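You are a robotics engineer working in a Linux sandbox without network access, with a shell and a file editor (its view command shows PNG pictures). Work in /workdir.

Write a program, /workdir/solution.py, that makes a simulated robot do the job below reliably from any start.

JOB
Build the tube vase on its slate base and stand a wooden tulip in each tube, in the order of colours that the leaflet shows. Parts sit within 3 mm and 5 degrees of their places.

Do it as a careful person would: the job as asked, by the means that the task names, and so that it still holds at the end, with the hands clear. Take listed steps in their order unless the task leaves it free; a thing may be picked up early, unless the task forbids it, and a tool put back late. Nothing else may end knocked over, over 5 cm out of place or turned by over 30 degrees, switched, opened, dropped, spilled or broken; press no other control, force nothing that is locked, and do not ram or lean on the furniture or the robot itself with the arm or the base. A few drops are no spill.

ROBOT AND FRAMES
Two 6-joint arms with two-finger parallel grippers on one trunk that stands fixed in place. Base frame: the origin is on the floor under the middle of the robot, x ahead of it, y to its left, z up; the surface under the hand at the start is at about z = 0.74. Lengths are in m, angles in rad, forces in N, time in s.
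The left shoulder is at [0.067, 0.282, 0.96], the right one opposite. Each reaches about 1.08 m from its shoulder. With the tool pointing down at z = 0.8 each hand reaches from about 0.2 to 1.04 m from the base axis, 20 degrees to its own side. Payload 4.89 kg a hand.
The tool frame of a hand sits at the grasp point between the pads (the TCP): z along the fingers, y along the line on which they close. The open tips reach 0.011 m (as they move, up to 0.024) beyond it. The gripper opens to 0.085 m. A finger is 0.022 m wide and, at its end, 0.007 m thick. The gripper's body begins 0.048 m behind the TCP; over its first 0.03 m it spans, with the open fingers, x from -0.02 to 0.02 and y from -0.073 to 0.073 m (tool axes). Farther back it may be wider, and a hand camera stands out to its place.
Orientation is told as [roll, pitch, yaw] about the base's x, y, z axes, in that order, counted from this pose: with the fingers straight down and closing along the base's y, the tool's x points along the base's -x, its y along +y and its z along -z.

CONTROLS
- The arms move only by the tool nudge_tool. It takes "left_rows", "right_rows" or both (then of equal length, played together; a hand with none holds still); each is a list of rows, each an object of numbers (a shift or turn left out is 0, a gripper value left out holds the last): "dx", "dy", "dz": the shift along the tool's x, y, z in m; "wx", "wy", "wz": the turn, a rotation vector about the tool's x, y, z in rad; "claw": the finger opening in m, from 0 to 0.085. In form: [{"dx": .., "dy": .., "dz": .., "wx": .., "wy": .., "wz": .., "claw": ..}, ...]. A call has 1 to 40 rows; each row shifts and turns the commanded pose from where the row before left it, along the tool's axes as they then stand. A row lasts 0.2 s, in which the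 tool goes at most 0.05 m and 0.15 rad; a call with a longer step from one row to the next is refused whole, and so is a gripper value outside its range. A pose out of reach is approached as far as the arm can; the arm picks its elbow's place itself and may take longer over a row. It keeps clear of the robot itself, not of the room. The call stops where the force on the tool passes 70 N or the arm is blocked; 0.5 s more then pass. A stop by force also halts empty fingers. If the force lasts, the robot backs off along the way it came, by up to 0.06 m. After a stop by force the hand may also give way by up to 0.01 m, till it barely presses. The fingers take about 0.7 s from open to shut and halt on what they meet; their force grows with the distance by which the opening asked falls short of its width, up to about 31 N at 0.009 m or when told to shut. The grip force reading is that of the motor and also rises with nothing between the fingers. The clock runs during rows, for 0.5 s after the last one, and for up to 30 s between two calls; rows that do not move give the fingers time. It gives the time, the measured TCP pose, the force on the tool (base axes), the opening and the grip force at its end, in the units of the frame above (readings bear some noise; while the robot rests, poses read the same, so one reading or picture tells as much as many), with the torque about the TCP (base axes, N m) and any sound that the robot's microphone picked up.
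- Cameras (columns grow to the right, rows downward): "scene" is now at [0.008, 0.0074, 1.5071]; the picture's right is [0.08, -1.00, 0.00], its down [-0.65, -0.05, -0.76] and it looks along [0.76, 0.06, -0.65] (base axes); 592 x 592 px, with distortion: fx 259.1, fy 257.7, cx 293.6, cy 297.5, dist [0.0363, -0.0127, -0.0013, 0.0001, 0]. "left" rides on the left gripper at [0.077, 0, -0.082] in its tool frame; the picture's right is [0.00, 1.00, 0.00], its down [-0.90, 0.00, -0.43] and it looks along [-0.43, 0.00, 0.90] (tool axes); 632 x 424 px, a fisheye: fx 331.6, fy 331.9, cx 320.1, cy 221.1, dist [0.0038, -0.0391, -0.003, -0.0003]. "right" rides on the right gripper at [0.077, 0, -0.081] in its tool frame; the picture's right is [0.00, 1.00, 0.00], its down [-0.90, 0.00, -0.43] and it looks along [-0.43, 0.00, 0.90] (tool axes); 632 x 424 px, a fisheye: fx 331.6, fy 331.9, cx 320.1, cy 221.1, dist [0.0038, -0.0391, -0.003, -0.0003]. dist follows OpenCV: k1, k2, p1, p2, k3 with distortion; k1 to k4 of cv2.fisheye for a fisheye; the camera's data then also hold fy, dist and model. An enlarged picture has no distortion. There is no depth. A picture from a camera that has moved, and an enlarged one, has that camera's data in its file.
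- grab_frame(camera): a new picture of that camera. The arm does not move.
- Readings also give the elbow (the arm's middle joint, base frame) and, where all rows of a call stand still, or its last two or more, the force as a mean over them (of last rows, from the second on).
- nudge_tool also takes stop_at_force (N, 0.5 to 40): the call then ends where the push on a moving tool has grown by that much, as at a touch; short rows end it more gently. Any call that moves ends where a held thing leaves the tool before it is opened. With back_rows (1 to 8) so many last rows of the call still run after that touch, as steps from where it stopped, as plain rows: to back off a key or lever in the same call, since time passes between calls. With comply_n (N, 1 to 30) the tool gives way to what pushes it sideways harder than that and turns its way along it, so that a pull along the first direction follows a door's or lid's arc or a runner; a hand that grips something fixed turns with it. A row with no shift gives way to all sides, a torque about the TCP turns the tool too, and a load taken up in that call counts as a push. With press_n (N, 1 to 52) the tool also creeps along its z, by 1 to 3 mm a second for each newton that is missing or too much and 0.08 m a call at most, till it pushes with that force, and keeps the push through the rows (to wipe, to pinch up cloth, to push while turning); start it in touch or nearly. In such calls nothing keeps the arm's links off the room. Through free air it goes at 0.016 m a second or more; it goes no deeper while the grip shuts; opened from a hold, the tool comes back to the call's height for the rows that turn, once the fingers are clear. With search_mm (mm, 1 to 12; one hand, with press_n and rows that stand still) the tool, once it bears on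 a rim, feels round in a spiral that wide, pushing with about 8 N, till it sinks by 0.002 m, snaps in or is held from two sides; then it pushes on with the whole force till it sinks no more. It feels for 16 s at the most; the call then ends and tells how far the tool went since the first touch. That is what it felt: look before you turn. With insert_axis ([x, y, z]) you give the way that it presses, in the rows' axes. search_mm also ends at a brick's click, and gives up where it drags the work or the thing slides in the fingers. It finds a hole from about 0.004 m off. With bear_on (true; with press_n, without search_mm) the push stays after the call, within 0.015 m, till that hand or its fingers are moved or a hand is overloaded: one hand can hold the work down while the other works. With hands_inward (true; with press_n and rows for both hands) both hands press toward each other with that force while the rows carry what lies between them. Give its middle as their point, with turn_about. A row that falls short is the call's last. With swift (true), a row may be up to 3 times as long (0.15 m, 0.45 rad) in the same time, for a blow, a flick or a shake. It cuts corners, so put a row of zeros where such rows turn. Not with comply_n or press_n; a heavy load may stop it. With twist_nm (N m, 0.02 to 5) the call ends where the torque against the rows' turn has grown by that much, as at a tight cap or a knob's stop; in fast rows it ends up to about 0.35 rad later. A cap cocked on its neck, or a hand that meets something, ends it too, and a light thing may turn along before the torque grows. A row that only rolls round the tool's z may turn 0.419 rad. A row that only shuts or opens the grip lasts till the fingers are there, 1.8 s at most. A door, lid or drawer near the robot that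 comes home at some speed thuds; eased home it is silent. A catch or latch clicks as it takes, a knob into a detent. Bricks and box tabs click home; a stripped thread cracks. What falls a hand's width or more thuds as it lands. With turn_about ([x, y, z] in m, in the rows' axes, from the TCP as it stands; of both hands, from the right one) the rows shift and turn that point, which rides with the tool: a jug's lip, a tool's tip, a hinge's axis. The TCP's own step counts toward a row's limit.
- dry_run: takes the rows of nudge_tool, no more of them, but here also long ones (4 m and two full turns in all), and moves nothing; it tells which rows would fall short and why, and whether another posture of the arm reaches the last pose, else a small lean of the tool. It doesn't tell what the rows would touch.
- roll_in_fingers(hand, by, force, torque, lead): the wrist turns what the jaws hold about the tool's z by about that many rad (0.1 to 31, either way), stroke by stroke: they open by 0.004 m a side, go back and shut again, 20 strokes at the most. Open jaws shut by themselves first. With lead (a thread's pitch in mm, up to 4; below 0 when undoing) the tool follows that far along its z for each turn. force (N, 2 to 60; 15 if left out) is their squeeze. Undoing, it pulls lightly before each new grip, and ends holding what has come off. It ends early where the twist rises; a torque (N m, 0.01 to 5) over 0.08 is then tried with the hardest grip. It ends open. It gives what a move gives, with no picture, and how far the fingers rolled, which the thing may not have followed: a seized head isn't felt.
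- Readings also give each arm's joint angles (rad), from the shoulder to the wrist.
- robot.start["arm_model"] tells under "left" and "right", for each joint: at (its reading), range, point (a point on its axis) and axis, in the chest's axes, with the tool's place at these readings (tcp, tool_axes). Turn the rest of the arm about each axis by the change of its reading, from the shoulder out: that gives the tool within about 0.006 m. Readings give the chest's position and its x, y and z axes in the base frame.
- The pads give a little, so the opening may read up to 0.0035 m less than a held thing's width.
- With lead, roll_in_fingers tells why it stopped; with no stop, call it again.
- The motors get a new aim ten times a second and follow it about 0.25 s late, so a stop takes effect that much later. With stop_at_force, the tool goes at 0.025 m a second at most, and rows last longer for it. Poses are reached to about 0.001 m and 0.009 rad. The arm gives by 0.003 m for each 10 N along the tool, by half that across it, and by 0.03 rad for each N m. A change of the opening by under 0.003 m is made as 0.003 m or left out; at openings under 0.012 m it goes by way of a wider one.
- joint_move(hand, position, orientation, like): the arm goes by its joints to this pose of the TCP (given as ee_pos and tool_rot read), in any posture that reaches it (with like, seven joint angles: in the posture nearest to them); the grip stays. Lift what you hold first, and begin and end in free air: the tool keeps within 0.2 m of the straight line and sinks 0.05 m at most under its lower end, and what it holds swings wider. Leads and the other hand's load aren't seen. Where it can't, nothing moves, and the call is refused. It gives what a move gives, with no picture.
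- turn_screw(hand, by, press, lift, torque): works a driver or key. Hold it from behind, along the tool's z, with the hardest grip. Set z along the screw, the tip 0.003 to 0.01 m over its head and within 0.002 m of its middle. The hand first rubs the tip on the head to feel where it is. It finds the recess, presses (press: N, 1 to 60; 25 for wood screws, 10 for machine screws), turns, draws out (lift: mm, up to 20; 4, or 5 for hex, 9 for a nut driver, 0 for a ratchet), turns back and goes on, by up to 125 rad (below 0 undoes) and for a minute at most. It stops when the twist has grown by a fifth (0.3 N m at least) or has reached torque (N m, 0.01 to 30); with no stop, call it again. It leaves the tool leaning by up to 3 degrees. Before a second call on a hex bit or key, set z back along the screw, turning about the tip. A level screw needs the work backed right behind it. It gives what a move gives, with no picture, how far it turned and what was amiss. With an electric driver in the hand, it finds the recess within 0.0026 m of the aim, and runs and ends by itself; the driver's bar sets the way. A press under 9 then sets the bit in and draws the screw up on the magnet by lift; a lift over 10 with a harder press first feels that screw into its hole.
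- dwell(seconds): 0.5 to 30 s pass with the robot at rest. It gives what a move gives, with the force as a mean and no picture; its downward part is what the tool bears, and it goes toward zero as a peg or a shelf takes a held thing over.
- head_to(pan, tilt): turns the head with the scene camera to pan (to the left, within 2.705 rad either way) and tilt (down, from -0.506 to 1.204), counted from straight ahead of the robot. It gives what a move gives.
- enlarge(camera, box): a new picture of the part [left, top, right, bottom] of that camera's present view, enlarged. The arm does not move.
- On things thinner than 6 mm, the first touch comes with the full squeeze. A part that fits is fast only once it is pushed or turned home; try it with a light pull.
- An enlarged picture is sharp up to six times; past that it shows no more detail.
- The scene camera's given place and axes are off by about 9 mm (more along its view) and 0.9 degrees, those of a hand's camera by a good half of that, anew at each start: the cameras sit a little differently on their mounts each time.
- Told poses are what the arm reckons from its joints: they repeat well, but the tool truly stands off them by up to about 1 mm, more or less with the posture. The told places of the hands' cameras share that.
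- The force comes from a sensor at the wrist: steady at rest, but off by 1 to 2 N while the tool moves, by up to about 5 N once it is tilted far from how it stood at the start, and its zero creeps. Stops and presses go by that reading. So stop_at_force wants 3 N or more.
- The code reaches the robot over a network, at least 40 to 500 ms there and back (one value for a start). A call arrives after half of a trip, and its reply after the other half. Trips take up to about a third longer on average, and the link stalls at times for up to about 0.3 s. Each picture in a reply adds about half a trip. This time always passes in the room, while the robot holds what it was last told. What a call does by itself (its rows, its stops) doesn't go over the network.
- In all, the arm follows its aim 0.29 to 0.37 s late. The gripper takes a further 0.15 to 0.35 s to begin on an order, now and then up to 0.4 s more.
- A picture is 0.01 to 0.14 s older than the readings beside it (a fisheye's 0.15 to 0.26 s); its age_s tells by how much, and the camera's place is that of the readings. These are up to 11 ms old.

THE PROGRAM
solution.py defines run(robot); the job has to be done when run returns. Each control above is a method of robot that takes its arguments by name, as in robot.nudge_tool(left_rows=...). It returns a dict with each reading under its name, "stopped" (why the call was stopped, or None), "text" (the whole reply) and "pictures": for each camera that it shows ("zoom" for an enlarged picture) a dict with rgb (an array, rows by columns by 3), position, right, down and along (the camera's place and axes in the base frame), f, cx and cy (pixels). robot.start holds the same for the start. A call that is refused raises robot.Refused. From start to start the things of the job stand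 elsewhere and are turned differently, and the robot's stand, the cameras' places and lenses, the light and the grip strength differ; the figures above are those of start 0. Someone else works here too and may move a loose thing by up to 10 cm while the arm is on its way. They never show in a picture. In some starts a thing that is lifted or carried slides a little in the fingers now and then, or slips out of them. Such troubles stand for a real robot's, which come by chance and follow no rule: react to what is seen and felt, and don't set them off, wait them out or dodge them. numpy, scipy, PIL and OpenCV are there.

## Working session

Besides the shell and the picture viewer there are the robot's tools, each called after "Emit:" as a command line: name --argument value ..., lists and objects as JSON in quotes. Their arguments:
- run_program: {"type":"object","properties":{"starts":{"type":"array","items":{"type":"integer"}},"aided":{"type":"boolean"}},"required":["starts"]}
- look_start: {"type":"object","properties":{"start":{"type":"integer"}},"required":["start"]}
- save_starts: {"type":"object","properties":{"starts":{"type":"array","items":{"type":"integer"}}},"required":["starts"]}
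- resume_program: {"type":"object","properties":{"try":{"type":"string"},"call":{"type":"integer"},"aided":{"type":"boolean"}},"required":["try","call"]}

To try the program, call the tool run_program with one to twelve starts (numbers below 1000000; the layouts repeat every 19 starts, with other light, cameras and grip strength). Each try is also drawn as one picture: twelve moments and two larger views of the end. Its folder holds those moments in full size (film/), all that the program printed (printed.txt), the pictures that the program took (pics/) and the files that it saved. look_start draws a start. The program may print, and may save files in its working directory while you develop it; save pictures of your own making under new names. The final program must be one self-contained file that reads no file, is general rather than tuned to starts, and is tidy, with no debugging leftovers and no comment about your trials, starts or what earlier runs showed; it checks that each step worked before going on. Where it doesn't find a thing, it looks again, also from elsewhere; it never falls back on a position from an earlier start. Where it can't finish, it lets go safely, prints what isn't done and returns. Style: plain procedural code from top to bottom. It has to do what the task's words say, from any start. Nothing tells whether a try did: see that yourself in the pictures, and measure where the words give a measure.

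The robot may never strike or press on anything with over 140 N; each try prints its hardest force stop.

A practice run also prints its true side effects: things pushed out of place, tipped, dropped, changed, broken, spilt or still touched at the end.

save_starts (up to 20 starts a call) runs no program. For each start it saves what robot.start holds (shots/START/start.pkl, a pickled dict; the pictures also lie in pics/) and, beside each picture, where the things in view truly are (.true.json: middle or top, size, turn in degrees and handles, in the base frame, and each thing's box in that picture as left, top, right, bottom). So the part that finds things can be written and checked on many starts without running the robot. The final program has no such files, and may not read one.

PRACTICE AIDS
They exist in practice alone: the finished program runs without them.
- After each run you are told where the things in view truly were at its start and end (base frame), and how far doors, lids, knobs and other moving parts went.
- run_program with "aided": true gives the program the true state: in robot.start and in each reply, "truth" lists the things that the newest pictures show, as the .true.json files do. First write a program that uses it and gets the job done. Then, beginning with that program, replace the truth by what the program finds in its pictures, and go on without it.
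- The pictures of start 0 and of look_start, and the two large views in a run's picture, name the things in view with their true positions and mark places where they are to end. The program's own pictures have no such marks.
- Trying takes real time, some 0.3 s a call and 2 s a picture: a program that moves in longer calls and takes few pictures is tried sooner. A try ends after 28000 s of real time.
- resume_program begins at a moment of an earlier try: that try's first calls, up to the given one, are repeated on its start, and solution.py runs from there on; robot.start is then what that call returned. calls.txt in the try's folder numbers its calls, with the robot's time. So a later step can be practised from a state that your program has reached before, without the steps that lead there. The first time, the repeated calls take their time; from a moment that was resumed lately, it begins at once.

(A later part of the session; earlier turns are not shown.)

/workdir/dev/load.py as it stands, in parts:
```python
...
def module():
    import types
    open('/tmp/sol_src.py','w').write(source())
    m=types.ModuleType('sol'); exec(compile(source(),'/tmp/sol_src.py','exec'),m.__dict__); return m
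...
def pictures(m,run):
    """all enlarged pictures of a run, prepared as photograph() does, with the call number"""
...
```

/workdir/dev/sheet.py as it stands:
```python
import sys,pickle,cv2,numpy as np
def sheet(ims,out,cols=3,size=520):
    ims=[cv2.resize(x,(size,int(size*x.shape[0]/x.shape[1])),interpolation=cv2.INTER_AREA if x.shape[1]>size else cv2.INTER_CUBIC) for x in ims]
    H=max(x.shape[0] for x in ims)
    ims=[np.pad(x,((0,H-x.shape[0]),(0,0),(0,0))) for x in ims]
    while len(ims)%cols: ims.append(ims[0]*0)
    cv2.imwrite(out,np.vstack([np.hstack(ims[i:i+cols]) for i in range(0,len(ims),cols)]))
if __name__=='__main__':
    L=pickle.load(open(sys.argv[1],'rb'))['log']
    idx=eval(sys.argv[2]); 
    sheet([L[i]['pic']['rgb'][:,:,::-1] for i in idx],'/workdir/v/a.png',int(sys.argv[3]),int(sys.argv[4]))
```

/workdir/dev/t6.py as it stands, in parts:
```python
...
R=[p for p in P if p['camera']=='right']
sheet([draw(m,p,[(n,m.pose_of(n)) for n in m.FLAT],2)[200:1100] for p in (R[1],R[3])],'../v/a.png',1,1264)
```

View /workdir/v/a.png

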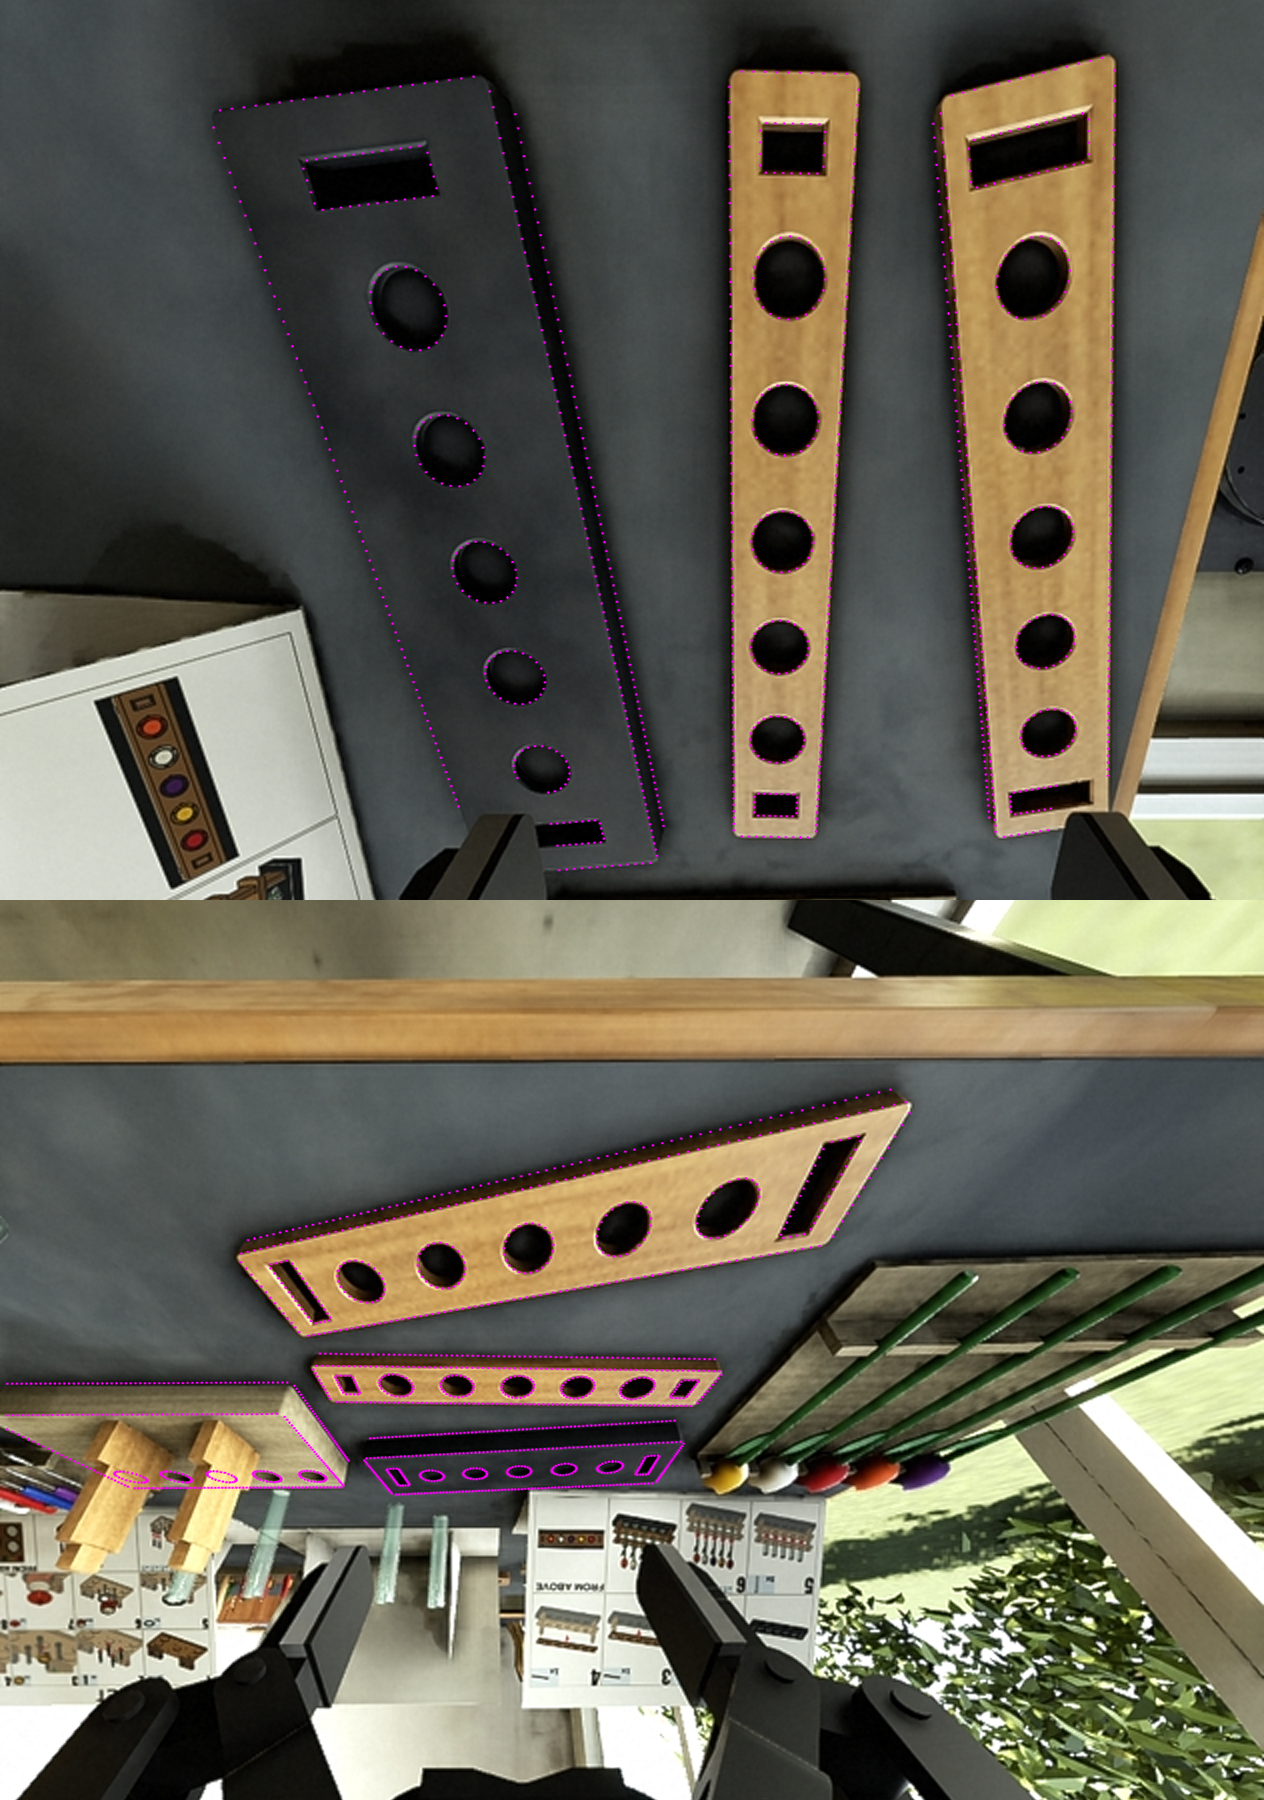

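```bash
cd /workdir/dev; cat > show.py <<'E'
from load import *
from sheet import sheet
m=module(); P=pictures(m,sys.argv[1]); calls=eval(sys.argv[2])
if not calls: print([(p['call'],p['camera'][0],int(p['f'])) for p in P]); sys.exit()
ims=[]
for p in P:
    if p['call'] in calls:
        im=p['rgb'][:,:,::-1].copy(); cv2.putText(im,str(p['call']),(5,25),0,0.8,(0,255,255),2); ims.append(im)
sheet(ims,'../v/a.png',int(sys.argv[3]),int(sys.argv[4]))
E
python3 show.py 005_start0 "[]"; python3 show.py 005_start0 "[7,9,23,38,40,42]" 3 440
```

```text
[(5, 's', 698), (6, 's', 820), (7, 's', 828), (8, 's', 1294), (9, 's', 3011), (11, 'l', 395), (13, 'l', 343), (15, 'l', 311), (17, 'l', 178), (19, 'l', 448), (21, 'l', 348), (23, 'l', 362), (26, 'r', 394), (28, 'r', 348), (30, 'r', 346), (32, 'r', 180), (34, 'r', 443), (36, 'r', 341), (38, 'r', 334), (40, 'r', 300), (42, 'r', 299)]
```

View /workdir/v/a.png

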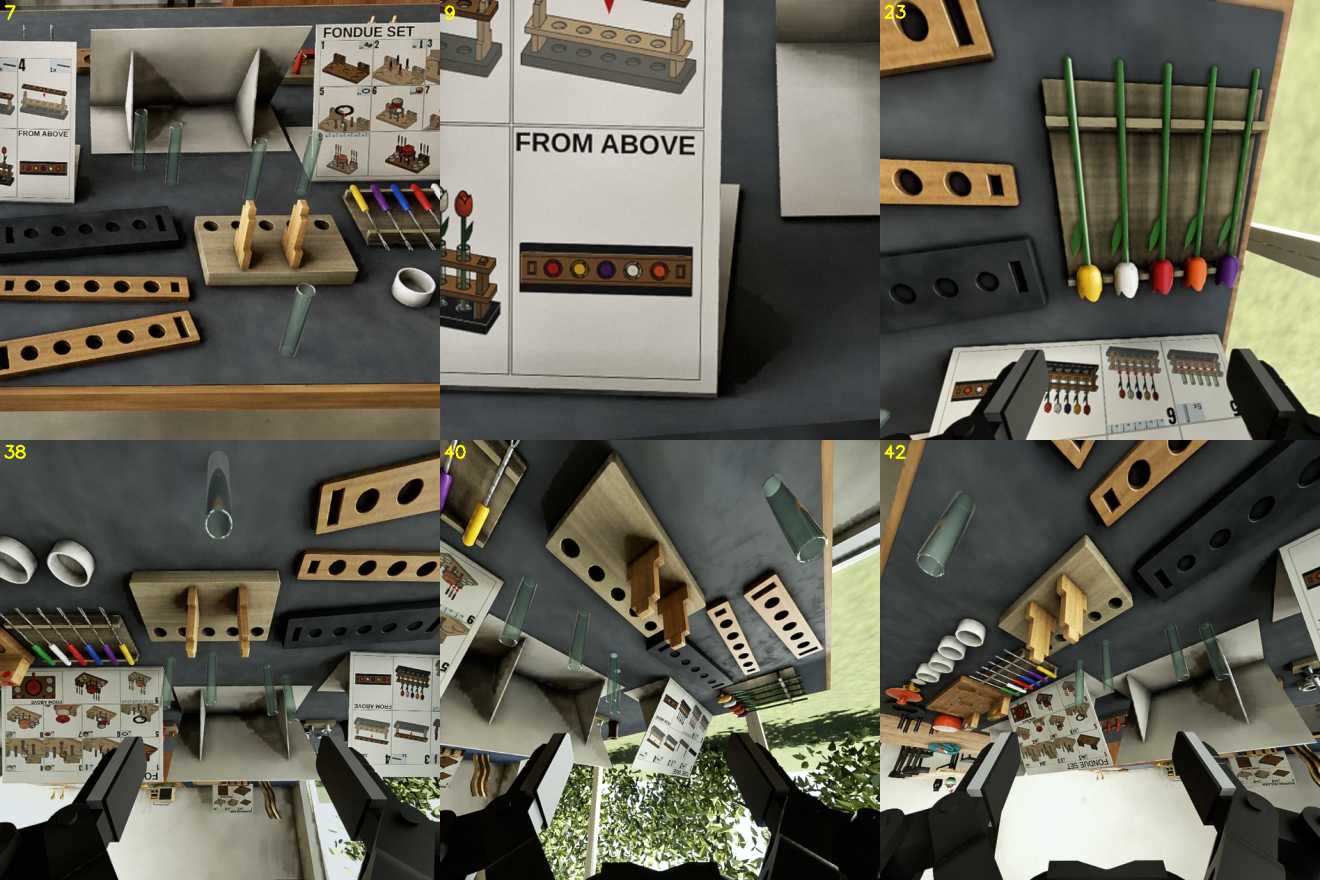

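```bash
cd /workdir; ls; ls src dev runs; wc -l src/*.py; cat src/10_head.py src/20_shapes.py
```

```text
dev
mont.py
pics
runs
shots
solution.py
src
start0
v
dev:
base0.py
cal1.py
ef.py
load.py
m1.py
m2.py
m3.py
meas1.py
p.npy
rec.py
sheet.py
show.py
t1.py
t2.py
t3.py
t4.py
t5.py
t6.py

runs:
002_start0
003_start0
004_start0
004_start7
005_start0

src:
10_head.py
20_shapes.py
30_vision.py
40_motion.py
50_survey.py
   75 src/10_head.py
  100 src/20_shapes.py
  266 src/30_vision.py
  258 src/40_motion.py
  126 src/50_survey.py
  825 total
"""Builds the tube vase on its slate base and stands a tulip in each tube.

Poses are 4 x 4 matrices in the robot's base frame, lengths are in metres. Every part is
found by matching the edges of its shape to enlarged pictures; every move is checked against
the arm's reach and against the parts found so far.
"""
import itertools

import cv2
import numpy as np
from scipy.optimize import least_squares, linear_sum_assignment
from scipy.spatial.transform import Rotation

HANDS = ("left", "right")
OTHER = {"left": "right", "right": "left"}
SIDE = {"left": 1.0, "right": -1.0}
DOWN = np.diag([-1.0, 1.0, -1.0, 1.0])      # the tool's axes with the fingers straight down

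state = {}      # the robot, its last readings, and all that is known of cameras and things


class Trouble(Exception):
    """A step did not work; the text says what was seen or felt."""


# ---------------------------------------------------------------------------------------------
# Frames
# ---------------------------------------------------------------------------------------------

def shift(x=0.0, y=0.0, z=0.0):
    pose = np.eye(4)
    pose[:3, 3] = x, y, z
    return pose


def turn(x=0.0, y=0.0, z=0.0):
    """The turn by the rotation vector (x, y, z)."""
    pose = np.eye(4)
    pose[:3, :3] = cv2.Rodrigues(np.array([x, y, z], float))[0]
    return pose


def step_of(twist):
    return shift(*twist[:3]) @ turn(*twist[3:])


def twist_of(pose):
    return np.r_[pose[:3, 3], Rotation.from_matrix(pose[:3, :3]).as_rotvec()]


def inverse(pose):
    return np.linalg.inv(pose)


def apply(pose, points):
    return np.asarray(points) @ pose[:3, :3].T + pose[:3, 3]


def unit(vectors):
    return vectors / (np.linalg.norm(vectors, axis=-1, keepdims=True) + 1e-12)


def yaw_of(pose):
    return np.arctan2(pose[1, 0], pose[0, 0])


def apart(first, second):
    return np.linalg.norm(first[:3, 3] - second[:3, 3])


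def leaning(heading, lean, spin=0.0):
    """Tool axes that point `lean` off straight down toward `heading`, spun about the fingers."""
    return turn(z=heading) @ turn(y=-lean) @ turn(z=spin - heading) @ DOWN


# ---------------------------------------------------------------------------------------------
# The parts of the kit
#
# "edges" holds points on a part's edges with their directions. "boxes" holds its bulk, each as
# middle, half sizes and the radius by which it is rounded in plan. A "rod" (radius, length)
# is a cylinder along z, whose outline depends on where it is seen from.
# ---------------------------------------------------------------------------------------------

HOLES = 0.048 * np.arange(2, -3, -1)        # along slate and rails, from left to right
SLOT = 0.134                                # from the middle to each slot
SLATE_HEIGHT, RAIL_HEIGHT, BLOCK_HEIGHT = 0.024, 0.012, 0.032
TENON, LOWER_STEP, UPPER_STEP, UPRIGHT_TOP = 0.013, 0.036, 0.096, 0.114
TUBE_RADIUS, TUBE_LENGTH, SOCKET_DEPTH = 0.012, 0.138, 0.005
STEM_RADIUS, STEM_LENGTH = 0.004, 0.2
LEAFLET_LEAN, STRIP, DOT_PITCH = 0.5, (0.151, 0.064), 0.014


def line(start, end, spacing=0.003, trim=0.002):
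    start, end = np.array(start, float), np.array(end, float)
    length = np.linalg.norm(end - start)
    along = np.linspace(trim, length - trim, max(2, int(length / spacing)))
    direction = np.tile((end - start) / length, (len(along), 1))
    return np.hstack([start + along[:, None] * direction, direction])


def ring(x, y, z, radius, count=24):
    cos, sin = np.cos(np.arange(count) * 2 * np.pi / count), np.sin(np.arange(count) * 2 * np.pi / count)
    return np.c_[x + radius * cos, y + radius * sin, np.full(count, z), -sin, cos, np.zeros(count)]


def oblong(x, y, z, width, length, spacing=0.003, trim=0.002):
    corners = [(x + a * width / 2, y + b * length / 2, z) for a, b in ((-1, -1), (1, -1), (1, 1), (-1, 1))]
    return np.vstack([line(corners[i - 1], corners[i], spacing, trim) for i in range(4)])


def plate_shape(width, length, height, marks):
    """A flat part, long along y, with its origin in the middle of its underside."""
    rims = [oblong(0, 0, z, width, length, 0.004, 0.004) for z in (0.0, height)]
    return {"edges": np.vstack(rims + marks), "height": height,
            "boxes": np.array([[0, 0, height / 2, width / 2, length / 2, height / 2, 0]])}


def pierced_shape(width, length, height, slot_width):
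    holes = [ring(0, y, height, 0.013) for y in HOLES]
    slots = [oblong(0, y, height, slot_width + 0.0015, 0.0135) for y in (-SLOT, SLOT)]
    return plate_shape(width, length, height, holes + slots)


def upright_shape():
    """The stepped board, wide along x, with its origin in the middle of its lowest shoulder."""
    edges, boxes = [], []
    for half, low, high, cut in ((0.019, -TENON, 0.0, 0.003), (0.029, 0.0, LOWER_STEP, 0.0),
                                 (0.019, LOWER_STEP, UPPER_STEP, 0.002), (0.010, UPPER_STEP, UPRIGHT_TOP, 0.003)):
        boxes.append([0, 0, (low + high) / 2, half, 0.006, (high - low) / 2, 0])
        bottom, top = (low + cut, high) if low < 0 else (low, high - cut)
        for x, y in itertools.product((-half, half), (-0.006, 0.006)):
            edges.append(line((x, y, bottom), (x, y, top), 0.002, 0.001))
    for inner, outer, z in ((0.0, 0.017, -TENON), (0.02, 0.029, 0.0), (0.02, 0.029, LOWER_STEP),
                            (0.011, 0.018, UPPER_STEP), (0.0, 0.0085, UPRIGHT_TOP)):
        half = 0.006 if 0 <= z <= LOWER_STEP else 0.005
        for side in (-1, 1):
            edges.append(line((side * outer, -half, z), (side * outer, half, z), 0.0015, 0.001))
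            edges += [line((side * inner, y, z), (side * outer, y, z), 0.0015, 0.001) for y in (-half, half)]
    return {"edges": np.vstack(edges), "boxes": np.array(boxes)}


def on_leaflet(right, up):
    """A place on the printed sheet, in the frame of the leaflet's foot."""
    return np.array([up * np.sin(LEAFLET_LEAN), -right, up * np.cos(LEAFLET_LEAN)])


def leaflet_shape():
    """The sheet's rim, the grid of its eight panels, and the strip that shows the vase from above."""
    ends = [((-0.21, up), (0.21, up)) for up in (0.0, 0.297)] + [((right, 0.0), (right, 0.297)) for right in (-0.21, 0.21)]
    ends += [((-0.2, up), (0.2, up)) for up in (0.139, 0.268)] + [((right, 0.008), (right, 0.268)) for right in (-0.1, 0.0, 0.1)]
    edges = [line(on_leaflet(*a), on_leaflet(*b), 0.008) for a, b in ends]
    strip = [on_leaflet(STRIP[0] + a * 0.0455, STRIP[1] + b * 0.013) for a, b in ((-1, -1), (1, -1), (1, 1), (-1, 1))]
    edges += [line(strip[i - 1], strip[i], 0.002) for i in range(4)]
    boxes = [[*on_leaflet(0, up) + (0.03, 0, 0), 0.042, 0.21, 0.019, 0] for up in np.arange(0.02, 0.29, 0.037)]
    return {"edges": np.vstack(edges), "boxes": np.array(boxes), "clear": True}


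BLOCK_HOLES = [(0.041, y) for y in HOLES]
BLOCK_SLOTS = [(-0.032, 0.06), (-0.032, -0.02)]

SHAPES = {
    "slate": pierced_shape(0.09, 0.312, SLATE_HEIGHT, 0.04),
    "wide rail": pierced_shape(0.056, 0.308, RAIL_HEIGHT, 0.038),
    "narrow rail": pierced_shape(0.042, 0.308, RAIL_HEIGHT, 0.02),
    "block": plate_shape(0.136, 0.24, BLOCK_HEIGHT, [ring(x, y, BLOCK_HEIGHT, 0.013) for x, y in BLOCK_HOLES]),
    "upright": upright_shape(),
    "leaflet": leaflet_shape(),
    "tube": {"edges": np.vstack([ring(0, 0, 0.001, TUBE_RADIUS, 40), ring(0, 0, TUBE_LENGTH, TUBE_RADIUS, 40)]),
             "rod": (TUBE_RADIUS, TUBE_LENGTH), "clear": True,
             "boxes": np.array([[0, 0, TUBE_LENGTH / 2, 0, 0, TUBE_LENGTH / 2, TUBE_RADIUS]])},
    "tulip": {"edges": ring(0, 0, 0.0005, STEM_RADIUS - 0.0005, 16), "rod": (STEM_RADIUS, STEM_LENGTH),
              "boxes": np.array([[0, 0, 0.1, 0, 0, 0.1, STEM_RADIUS], [0, 0, 0.225, 0, 0, 0.025, 0.016]])},
}
```

```bash
cd /workdir; cat src/30_vision.py
```

```text
# ---------------------------------------------------------------------------------------------
# Pictures
# ---------------------------------------------------------------------------------------------

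def told_pose(picture):
    pose = shift(*picture["position"])
    u, _, v = np.linalg.svd(np.array([picture["right"], picture["down"], picture["along"]]).T)
    pose[:3, :3] = u @ v
    return pose


def camera_pose(picture):
    """Where the camera truly was: its told pose, corrected for how it sits on its mount."""
    return picture["told"] @ state["correction"][picture["camera"]]


def to_pixels(picture, points):
    local = apply(inverse(camera_pose(picture)), points)
    return local[..., :2] / np.maximum(local[..., 2:], 1e-3) * picture["f"] + (picture["cx"], picture["cy"])


def in_view(picture, pixels, border=3):
    return ((pixels > border) & (pixels < np.array(picture["rgb"].shape[1::-1]) - 1 - border)).all(axis=-1)


def sample(image, pixels):
    """The image's values at any array of pixel places; zero outside it."""
    flat = pixels.reshape(-1, 2).astype(np.float32)
    grid = np.pad(flat, ((0, -len(flat) % 1024), (0, 0))).reshape(-1, 1024, 2)
    values = cv2.remap(image, grid, None, cv2.INTER_LINEAR).reshape(-1, *image.shape[2:])
    return values[:len(flat)].reshape(pixels.shape[:-1] + image.shape[2:])


def photograph(camera, points):
    """An enlarged picture that takes in these points."""
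    if camera == "scene":
        lens, pose = state["scene view"], told_pose(state["scene view"])
    else:
        lens, pose = state["robot"].start["pictures"][camera], tool_pose(camera) @ state["mount"][camera]
    local = apply(inverse(pose @ state["correction"][camera]), points)
    radius = np.hypot(local[:, 0], local[:, 1]) + 1e-9
    off_axis = np.arctan2(radius, local[:, 2])
    spread = np.tan(np.minimum(off_axis, 1.2)) if camera == "scene" else off_axis
    pixels = local[:, :2] * (spread / radius)[:, None] * lens["f"] + (lens["cx"], lens["cy"])
    size = np.array(lens["rgb"].shape[1::-1])
    low = np.clip(pixels.min(axis=0), 0, size - 40)
    high = np.clip(pixels.max(axis=0), low + 40, size)
    picture = state["robot"].enlarge(camera=camera, box=[int(v) for v in (*low, *high)])["pictures"]["zoom"]
    picture.update(camera=camera, told=told_pose(picture), cover=covering_boxes())
    if camera != "scene":
        picture["tool"] = picture["told"] @ inverse(state["mount"][camera])
    picture["image"] = cv2.GaussianBlur(picture["rgb"].astype(np.float32), (0, 0), 0.7)
    return picture


def around(middle, radius):
    """Six points at this distance round a place."""
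    return np.asarray(middle) + radius * np.vstack([np.eye(3), -np.eye(3)])


def corners_of(kind, pose, margin=0.0):
    boxes = SHAPES[kind]["boxes"]
    halves = boxes[:, 3:6] + boxes[:, 6:] * (1, 1, 0) + margin
    signs = np.array(list(itertools.product((-1, 1), repeat=3)))
    return apply(pose, (boxes[:, None, :3] + halves[:, None] * signs).reshape(-1, 3))


def placed_boxes(kind, pose):
    """A thing's bulk as a list of (pose, half sizes, rounding)."""
    return [(pose @ shift(*box[:3]), box[3:6], box[6]) for box in SHAPES[kind]["boxes"]]


def covering_boxes():
    """The fingers and bodies of both grippers as they now stand, for what they hide."""
    boxes = []
    for hand in HANDS:
        tool, gap = tool_pose(hand), finger_gap(hand)
        tips = finger_reach(gap)
        for side in (-1, 1):
            boxes.append((tool @ shift(0, side * (gap / 2 + 0.004), tips - 0.019), np.array([0.012, 0.0055, 0.021]), 0))
            boxes.append((tool @ shift(0, side * (gap / 2 + 0.016), tips - 0.05), np.array([0.015, 0.018, 0.016]), 0))
        boxes.append((tool @ shift(z=-0.13), np.array([0.022, 0.07, 0.08]), 0))
    return boxes


def hidden(eye, points, boxes):
    """Which of the points lie behind one of the boxes, seen from the eye."""
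    result = np.zeros(len(points), bool)
    for pose, half, rounding in boxes:
        back = inverse(pose)
        half = half + np.array([0.7, 0.7, 0.0]) * rounding - 0.0004
        start = apply(back, eye)
        rays = apply(back, points) - start + 1e-9
        first, second = (-half - start) / rays, (half - start) / rays
        enter, leave = np.minimum(first, second).max(axis=1), np.maximum(first, second).min(axis=1)
        result |= (enter < leave) & (enter < 1) & (leave > 0)
    return result


def edges_facing(kind, eye):
    """The edge points of a shape that can be seen from an eye in its own frame."""
    shape = SHAPES[kind]
    edges = shape["edges"]
    if "rod" in shape:
        radius, length = shape["rod"]
        bearing = np.arctan2(eye[1], eye[0])
        aside = np.arccos(min(1.0, radius / np.hypot(eye[0], eye[1])))
        flanks = [radius * np.array([np.cos(bearing + a), np.sin(bearing + a)]) for a in (-aside, aside)]
        edges = np.vstack([edges] + [line((*at, 0), (*at, length), 0.002, 0.003) for at in flanks])
    if shape.get("clear"):
        return edges
    return edges[~hidden(eye, edges[:, :3], placed_boxes(kind, np.eye(4)))]


def visible_edges(picture, kind, pose, cover=()):
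    """Points and directions, in the base frame, of a thing's edges that this picture should show."""
    eye = camera_pose(picture)[:3, 3]
    edges = edges_facing(kind, apply(inverse(pose), eye))
    points, directions = apply(pose, edges[:, :3]), edges[:, 3:] @ pose[:3, :3].T
    keep = in_view(picture, to_pixels(picture, points)) & ~hidden(eye, points, picture["cover"] + list(cover))
    return points[keep], directions[keep]


# ---------------------------------------------------------------------------------------------
# Matching a shape to pictures
# ---------------------------------------------------------------------------------------------

def edge_field(image, blur):
    """The direction of the edges as (cos, sin) of twice their angle; faint edges count almost as strong ones."""
    lifted = np.sqrt(image + 6.0)
    dx = cv2.Sobel(lifted, cv2.CV_32F, 1, 0) / 8
    dy = cv2.Sobel(lifted, cv2.CV_32F, 0, 1) / 8
    xx, yy, xy = (dx * dx).sum(axis=2), (dy * dy).sum(axis=2), (dx * dy).sum(axis=2)
    strength = xx + yy
    field = np.dstack([yy - xx, -2 * xy]) / (strength + max(0.004, 6 * np.median(strength)))[..., None]
    return cv2.GaussianBlur(field, (0, 0), blur) - cv2.GaussianBlur(field, (0, 0), 2.5 * blur + 2)


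def likeness(picture, kind, guess, poses, tolerance, cover=()):
    """For each of many poses near a guess, how well the shape's edges lie on the picture's."""
    points, directions = visible_edges(picture, kind, guess, cover)
    if len(points) < 20:
        return np.zeros(len(poses))
    pick = slice(None, None, 1 + len(points) // 220)
    points, directions = points[pick].astype(np.float32), directions[pick].astype(np.float32)
    distance = np.median(apply(inverse(camera_pose(picture)), points)[:, 2])
    blur = round(max(0.8, tolerance * picture["f"] / distance) * 2) / 2
    if ("field", blur) not in picture:
        picture["field", blur] = edge_field(picture["image"], blur)
    scores = []
    for batch in np.array_split(poses, 1 + len(poses) // 2000):
        to_camera = (inverse(camera_pose(picture)) @ batch @ inverse(guess)).astype(np.float32)
        axes = to_camera[:, :3, :3].transpose(0, 2, 1)
        local, along = points @ axes + to_camera[:, None, :3, 3], directions @ axes
        flat = local[..., :2] / np.maximum(local[..., 2:], 1e-3)
        x, y = np.moveaxis(along[..., :2] - flat * along[..., 2:], -1, 0)
        field = sample(picture["field", blur], flat * picture["f"] + (picture["cx"], picture["cy"]))
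        scores.append(((field[..., 0] * (x * x - y * y) + field[..., 1] * 2 * x * y) / (x * x + y * y + 1e-9)).mean(axis=1))
    return np.concatenate(scores)


def search(pictures, kind, pose, pivot, ranges, tolerance, cover=()):
    """The best of a grid of poses round `pose`; `ranges` gives the reach along and about the pivot's axes."""
    lever = np.linalg.norm(corners_of(kind, inverse(pivot) @ pose), axis=1).max()
    steps = 1.6 * tolerance * np.array([1, 1, 1, 1 / lever, 1 / lever, 1 / lever])
    axes = [np.arange(-int(r / s), int(r / s) + 1) * s for r, s in zip(ranges, steps)]
    twists = np.stack(np.meshgrid(*axes, indexing="ij"), axis=-1).reshape(-1, 6)
    moves = np.tile(np.eye(4), (len(twists), 1, 1))
    moves[:, :3, 3], moves[:, :3, :3] = twists[:, :3], Rotation.from_rotvec(twists[:, 3:]).as_matrix()
    poses = pivot @ moves @ inverse(pivot) @ pose
    scores = sum(likeness(picture, kind, pose, poses, tolerance, cover) for picture in pictures)
    return poses[np.argmax(scores)]


def edge_offsets(picture, kind, pose, reach, cover):
    """For each visible edge point: the point, the way across the edge, and how far the pictured edge lies that way."""
    points, directions = visible_edges(picture, kind, pose, cover)
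    if len(points) < 10:
        return np.zeros((0, 3)), np.zeros((0, 3)), np.zeros(0), np.zeros(0)
    camera = camera_pose(picture)
    local, along = apply(inverse(camera), points), directions @ camera[:3, :3]
    flat = local[:, :2] / local[:, 2:]
    tangent = unit(along[:, :2] - flat * along[:, 2:])
    normal = tangent[:, ::-1] * (-1, 1)
    pixel_size = local[:, 2] / picture["f"]
    span = max(1.5, reach / np.median(pixel_size))
    across = np.arange(-np.ceil(span) - 1.5, np.ceil(span) + 1.6, 0.5)
    places = (flat * picture["f"] + (picture["cx"], picture["cy"]))[:, None] + across[:, None] * normal[:, None]
    profile = np.sqrt(sum(sample(picture["image"], places + o * tangent[:, None]) for o in (-2, -1, 0, 1, 2)) / 5 + 6)
    slope = np.linalg.norm(profile[:, 2:] - profile[:, :-2], axis=2)
    before, here, after, across = slope[:, :-2], slope[:, 1:-1], slope[:, 2:], across[2:-2]
    merit = here * (here >= before) * (here > after) * np.exp(-0.5 * (across / span) ** 2)
    best = np.arange(len(points)), merit.argmax(axis=1)
    found = across[best[1]] + 0.25 * (before - after)[best] / np.minimum((before - 2 * here + after)[best], -1e-6)
    trust = (merit[best] > 0) * here[best] ** 2 / (here[best] ** 2 + 0.1 ** 2)
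    ways = unit(np.c_[normal, -(normal * flat).sum(axis=1)])
    offsets = np.where(trust > 0, found, 0) * pixel_size * np.hypot(ways[:, 0], ways[:, 1])
    return points, ways @ camera[:3, :3].T, offsets, trust


def refine(pictures, kind, pose, pivot, slack, cover=(), reaches=(0.003, 0.002, 0.0013, 0.001, 0.001)):
    """Fits the pose to the edges; `slack` is how far it may stray along and about the pivot's axes.

    Gives the pose, the share of the edges that it explains, and the fit's information matrix.
    """
    back, total = inverse(pivot), np.zeros(6)
    stiffness = np.diag(1 / np.maximum(slack, 1e-6) ** 2)
    share, information = 0.0, np.zeros((6, 6))
    for reach in reaches:
        parts = [edge_offsets(picture, kind, pose, reach, cover) for picture in pictures]
        points, ways, offsets, trust = (np.concatenate(part) for part in zip(*parts))
        if len(points) < 20:
            return pose, 0.0, information
        ways = ways @ pivot[:3, :3]
        jacobian = np.hstack([ways, np.cross(apply(back, points), ways)])
        change = np.zeros(6)
        for scale in (reach / 2, reach / 3, reach / 3):
            weights = trust / (1 + ((offsets - jacobian @ change) / scale) ** 2) / 0.001 ** 2
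            information = jacobian.T @ (jacobian * weights[:, None])
            change = np.linalg.solve(information + stiffness, jacobian.T @ (weights * offsets) - stiffness @ total)
        total += change
        pose = pivot @ step_of(change) @ back @ pose
        share = np.mean(trust * (np.abs(offsets - jacobian @ change) < 0.0006))
    return pose, share, information


def top_view(picture, middle, height, radius, cell):
    """The level plane at this height, as seen from above, with x along the rows and y along the columns."""
    offsets = np.arange(-int(radius / cell), int(radius / cell) + 1) * cell
    x, y = np.meshgrid(middle[0] + offsets, middle[1] + offsets, indexing="ij")
    points = np.dstack([x, y, np.full_like(x, height)])
    pixels = to_pixels(picture, points)
    fineness = cell * picture["f"] / np.linalg.norm(camera_pose(picture)[:3, 3] - (*middle[:2], height))
    image = cv2.GaussianBlur(picture["image"], (0, 0), max(0.3, 0.35 * fineness))
    return sample(image, pixels), in_view(picture, pixels), points


def scan(picture, kind, middle, radius, skip=()):
    """The likeliest pose of a flat part within `radius` of a place, turned any way, but not on the `skip` boxes."""
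    shape, cell = SHAPES[kind], 0.002
    edges = shape["edges"][np.abs(shape["edges"][:, 2] - shape["height"]) < 1e-6]
    image, inside, points = top_view(picture, middle, state["table"] + shape["height"], radius + 0.17, cell)
    field = edge_field(np.where(inside[..., None], image, np.median(image[inside], axis=0)), 0.9)
    eye = camera_pose(picture)[:3, 3]
    free = ~hidden(eye, 2 * points.reshape(-1, 3) - eye, skip).reshape(inside.shape)
    field *= cv2.erode((inside & free).astype(np.float32), np.ones((5, 5)))[..., None]
    size = (cv2.getOptimalDFTSize(len(field)),) * 2
    spectra = [np.fft.rfft2(field[..., k], size) for k in range(2)]
    near = np.linalg.norm(points[..., :2] - middle[:2], axis=2) < radius
    best = (-1.0, None)
    for yaw in np.radians(np.arange(-90, 270 if kind == "block" else 90, 2)):
        spin = turn(z=yaw)
        cells = tuple(np.round(apply(spin, edges[:, :3])[:, :2] / cell).astype(int).T)
        along = edges[:, 3:] @ spin[:3, :3].T
        total = 0
        for spectrum, values in zip(spectra, (along[:, 1] ** 2 - along[:, 0] ** 2, 2 * along[:, 0] * along[:, 1])):
            pattern = np.zeros(size, np.float32)
            np.add.at(pattern, cells, values / len(edges))
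            total = total + spectrum * np.conj(np.fft.rfft2(pattern))
        scores = np.fft.irfft2(total, size)[:len(field), :len(field)] * near
        at = np.unravel_index(scores.argmax(), scores.shape)
        if scores[at] > best[0]:
            best = (scores[at], shift(*points[at][:2], state["table"]) @ spin)
    return best[1], best[0]
```

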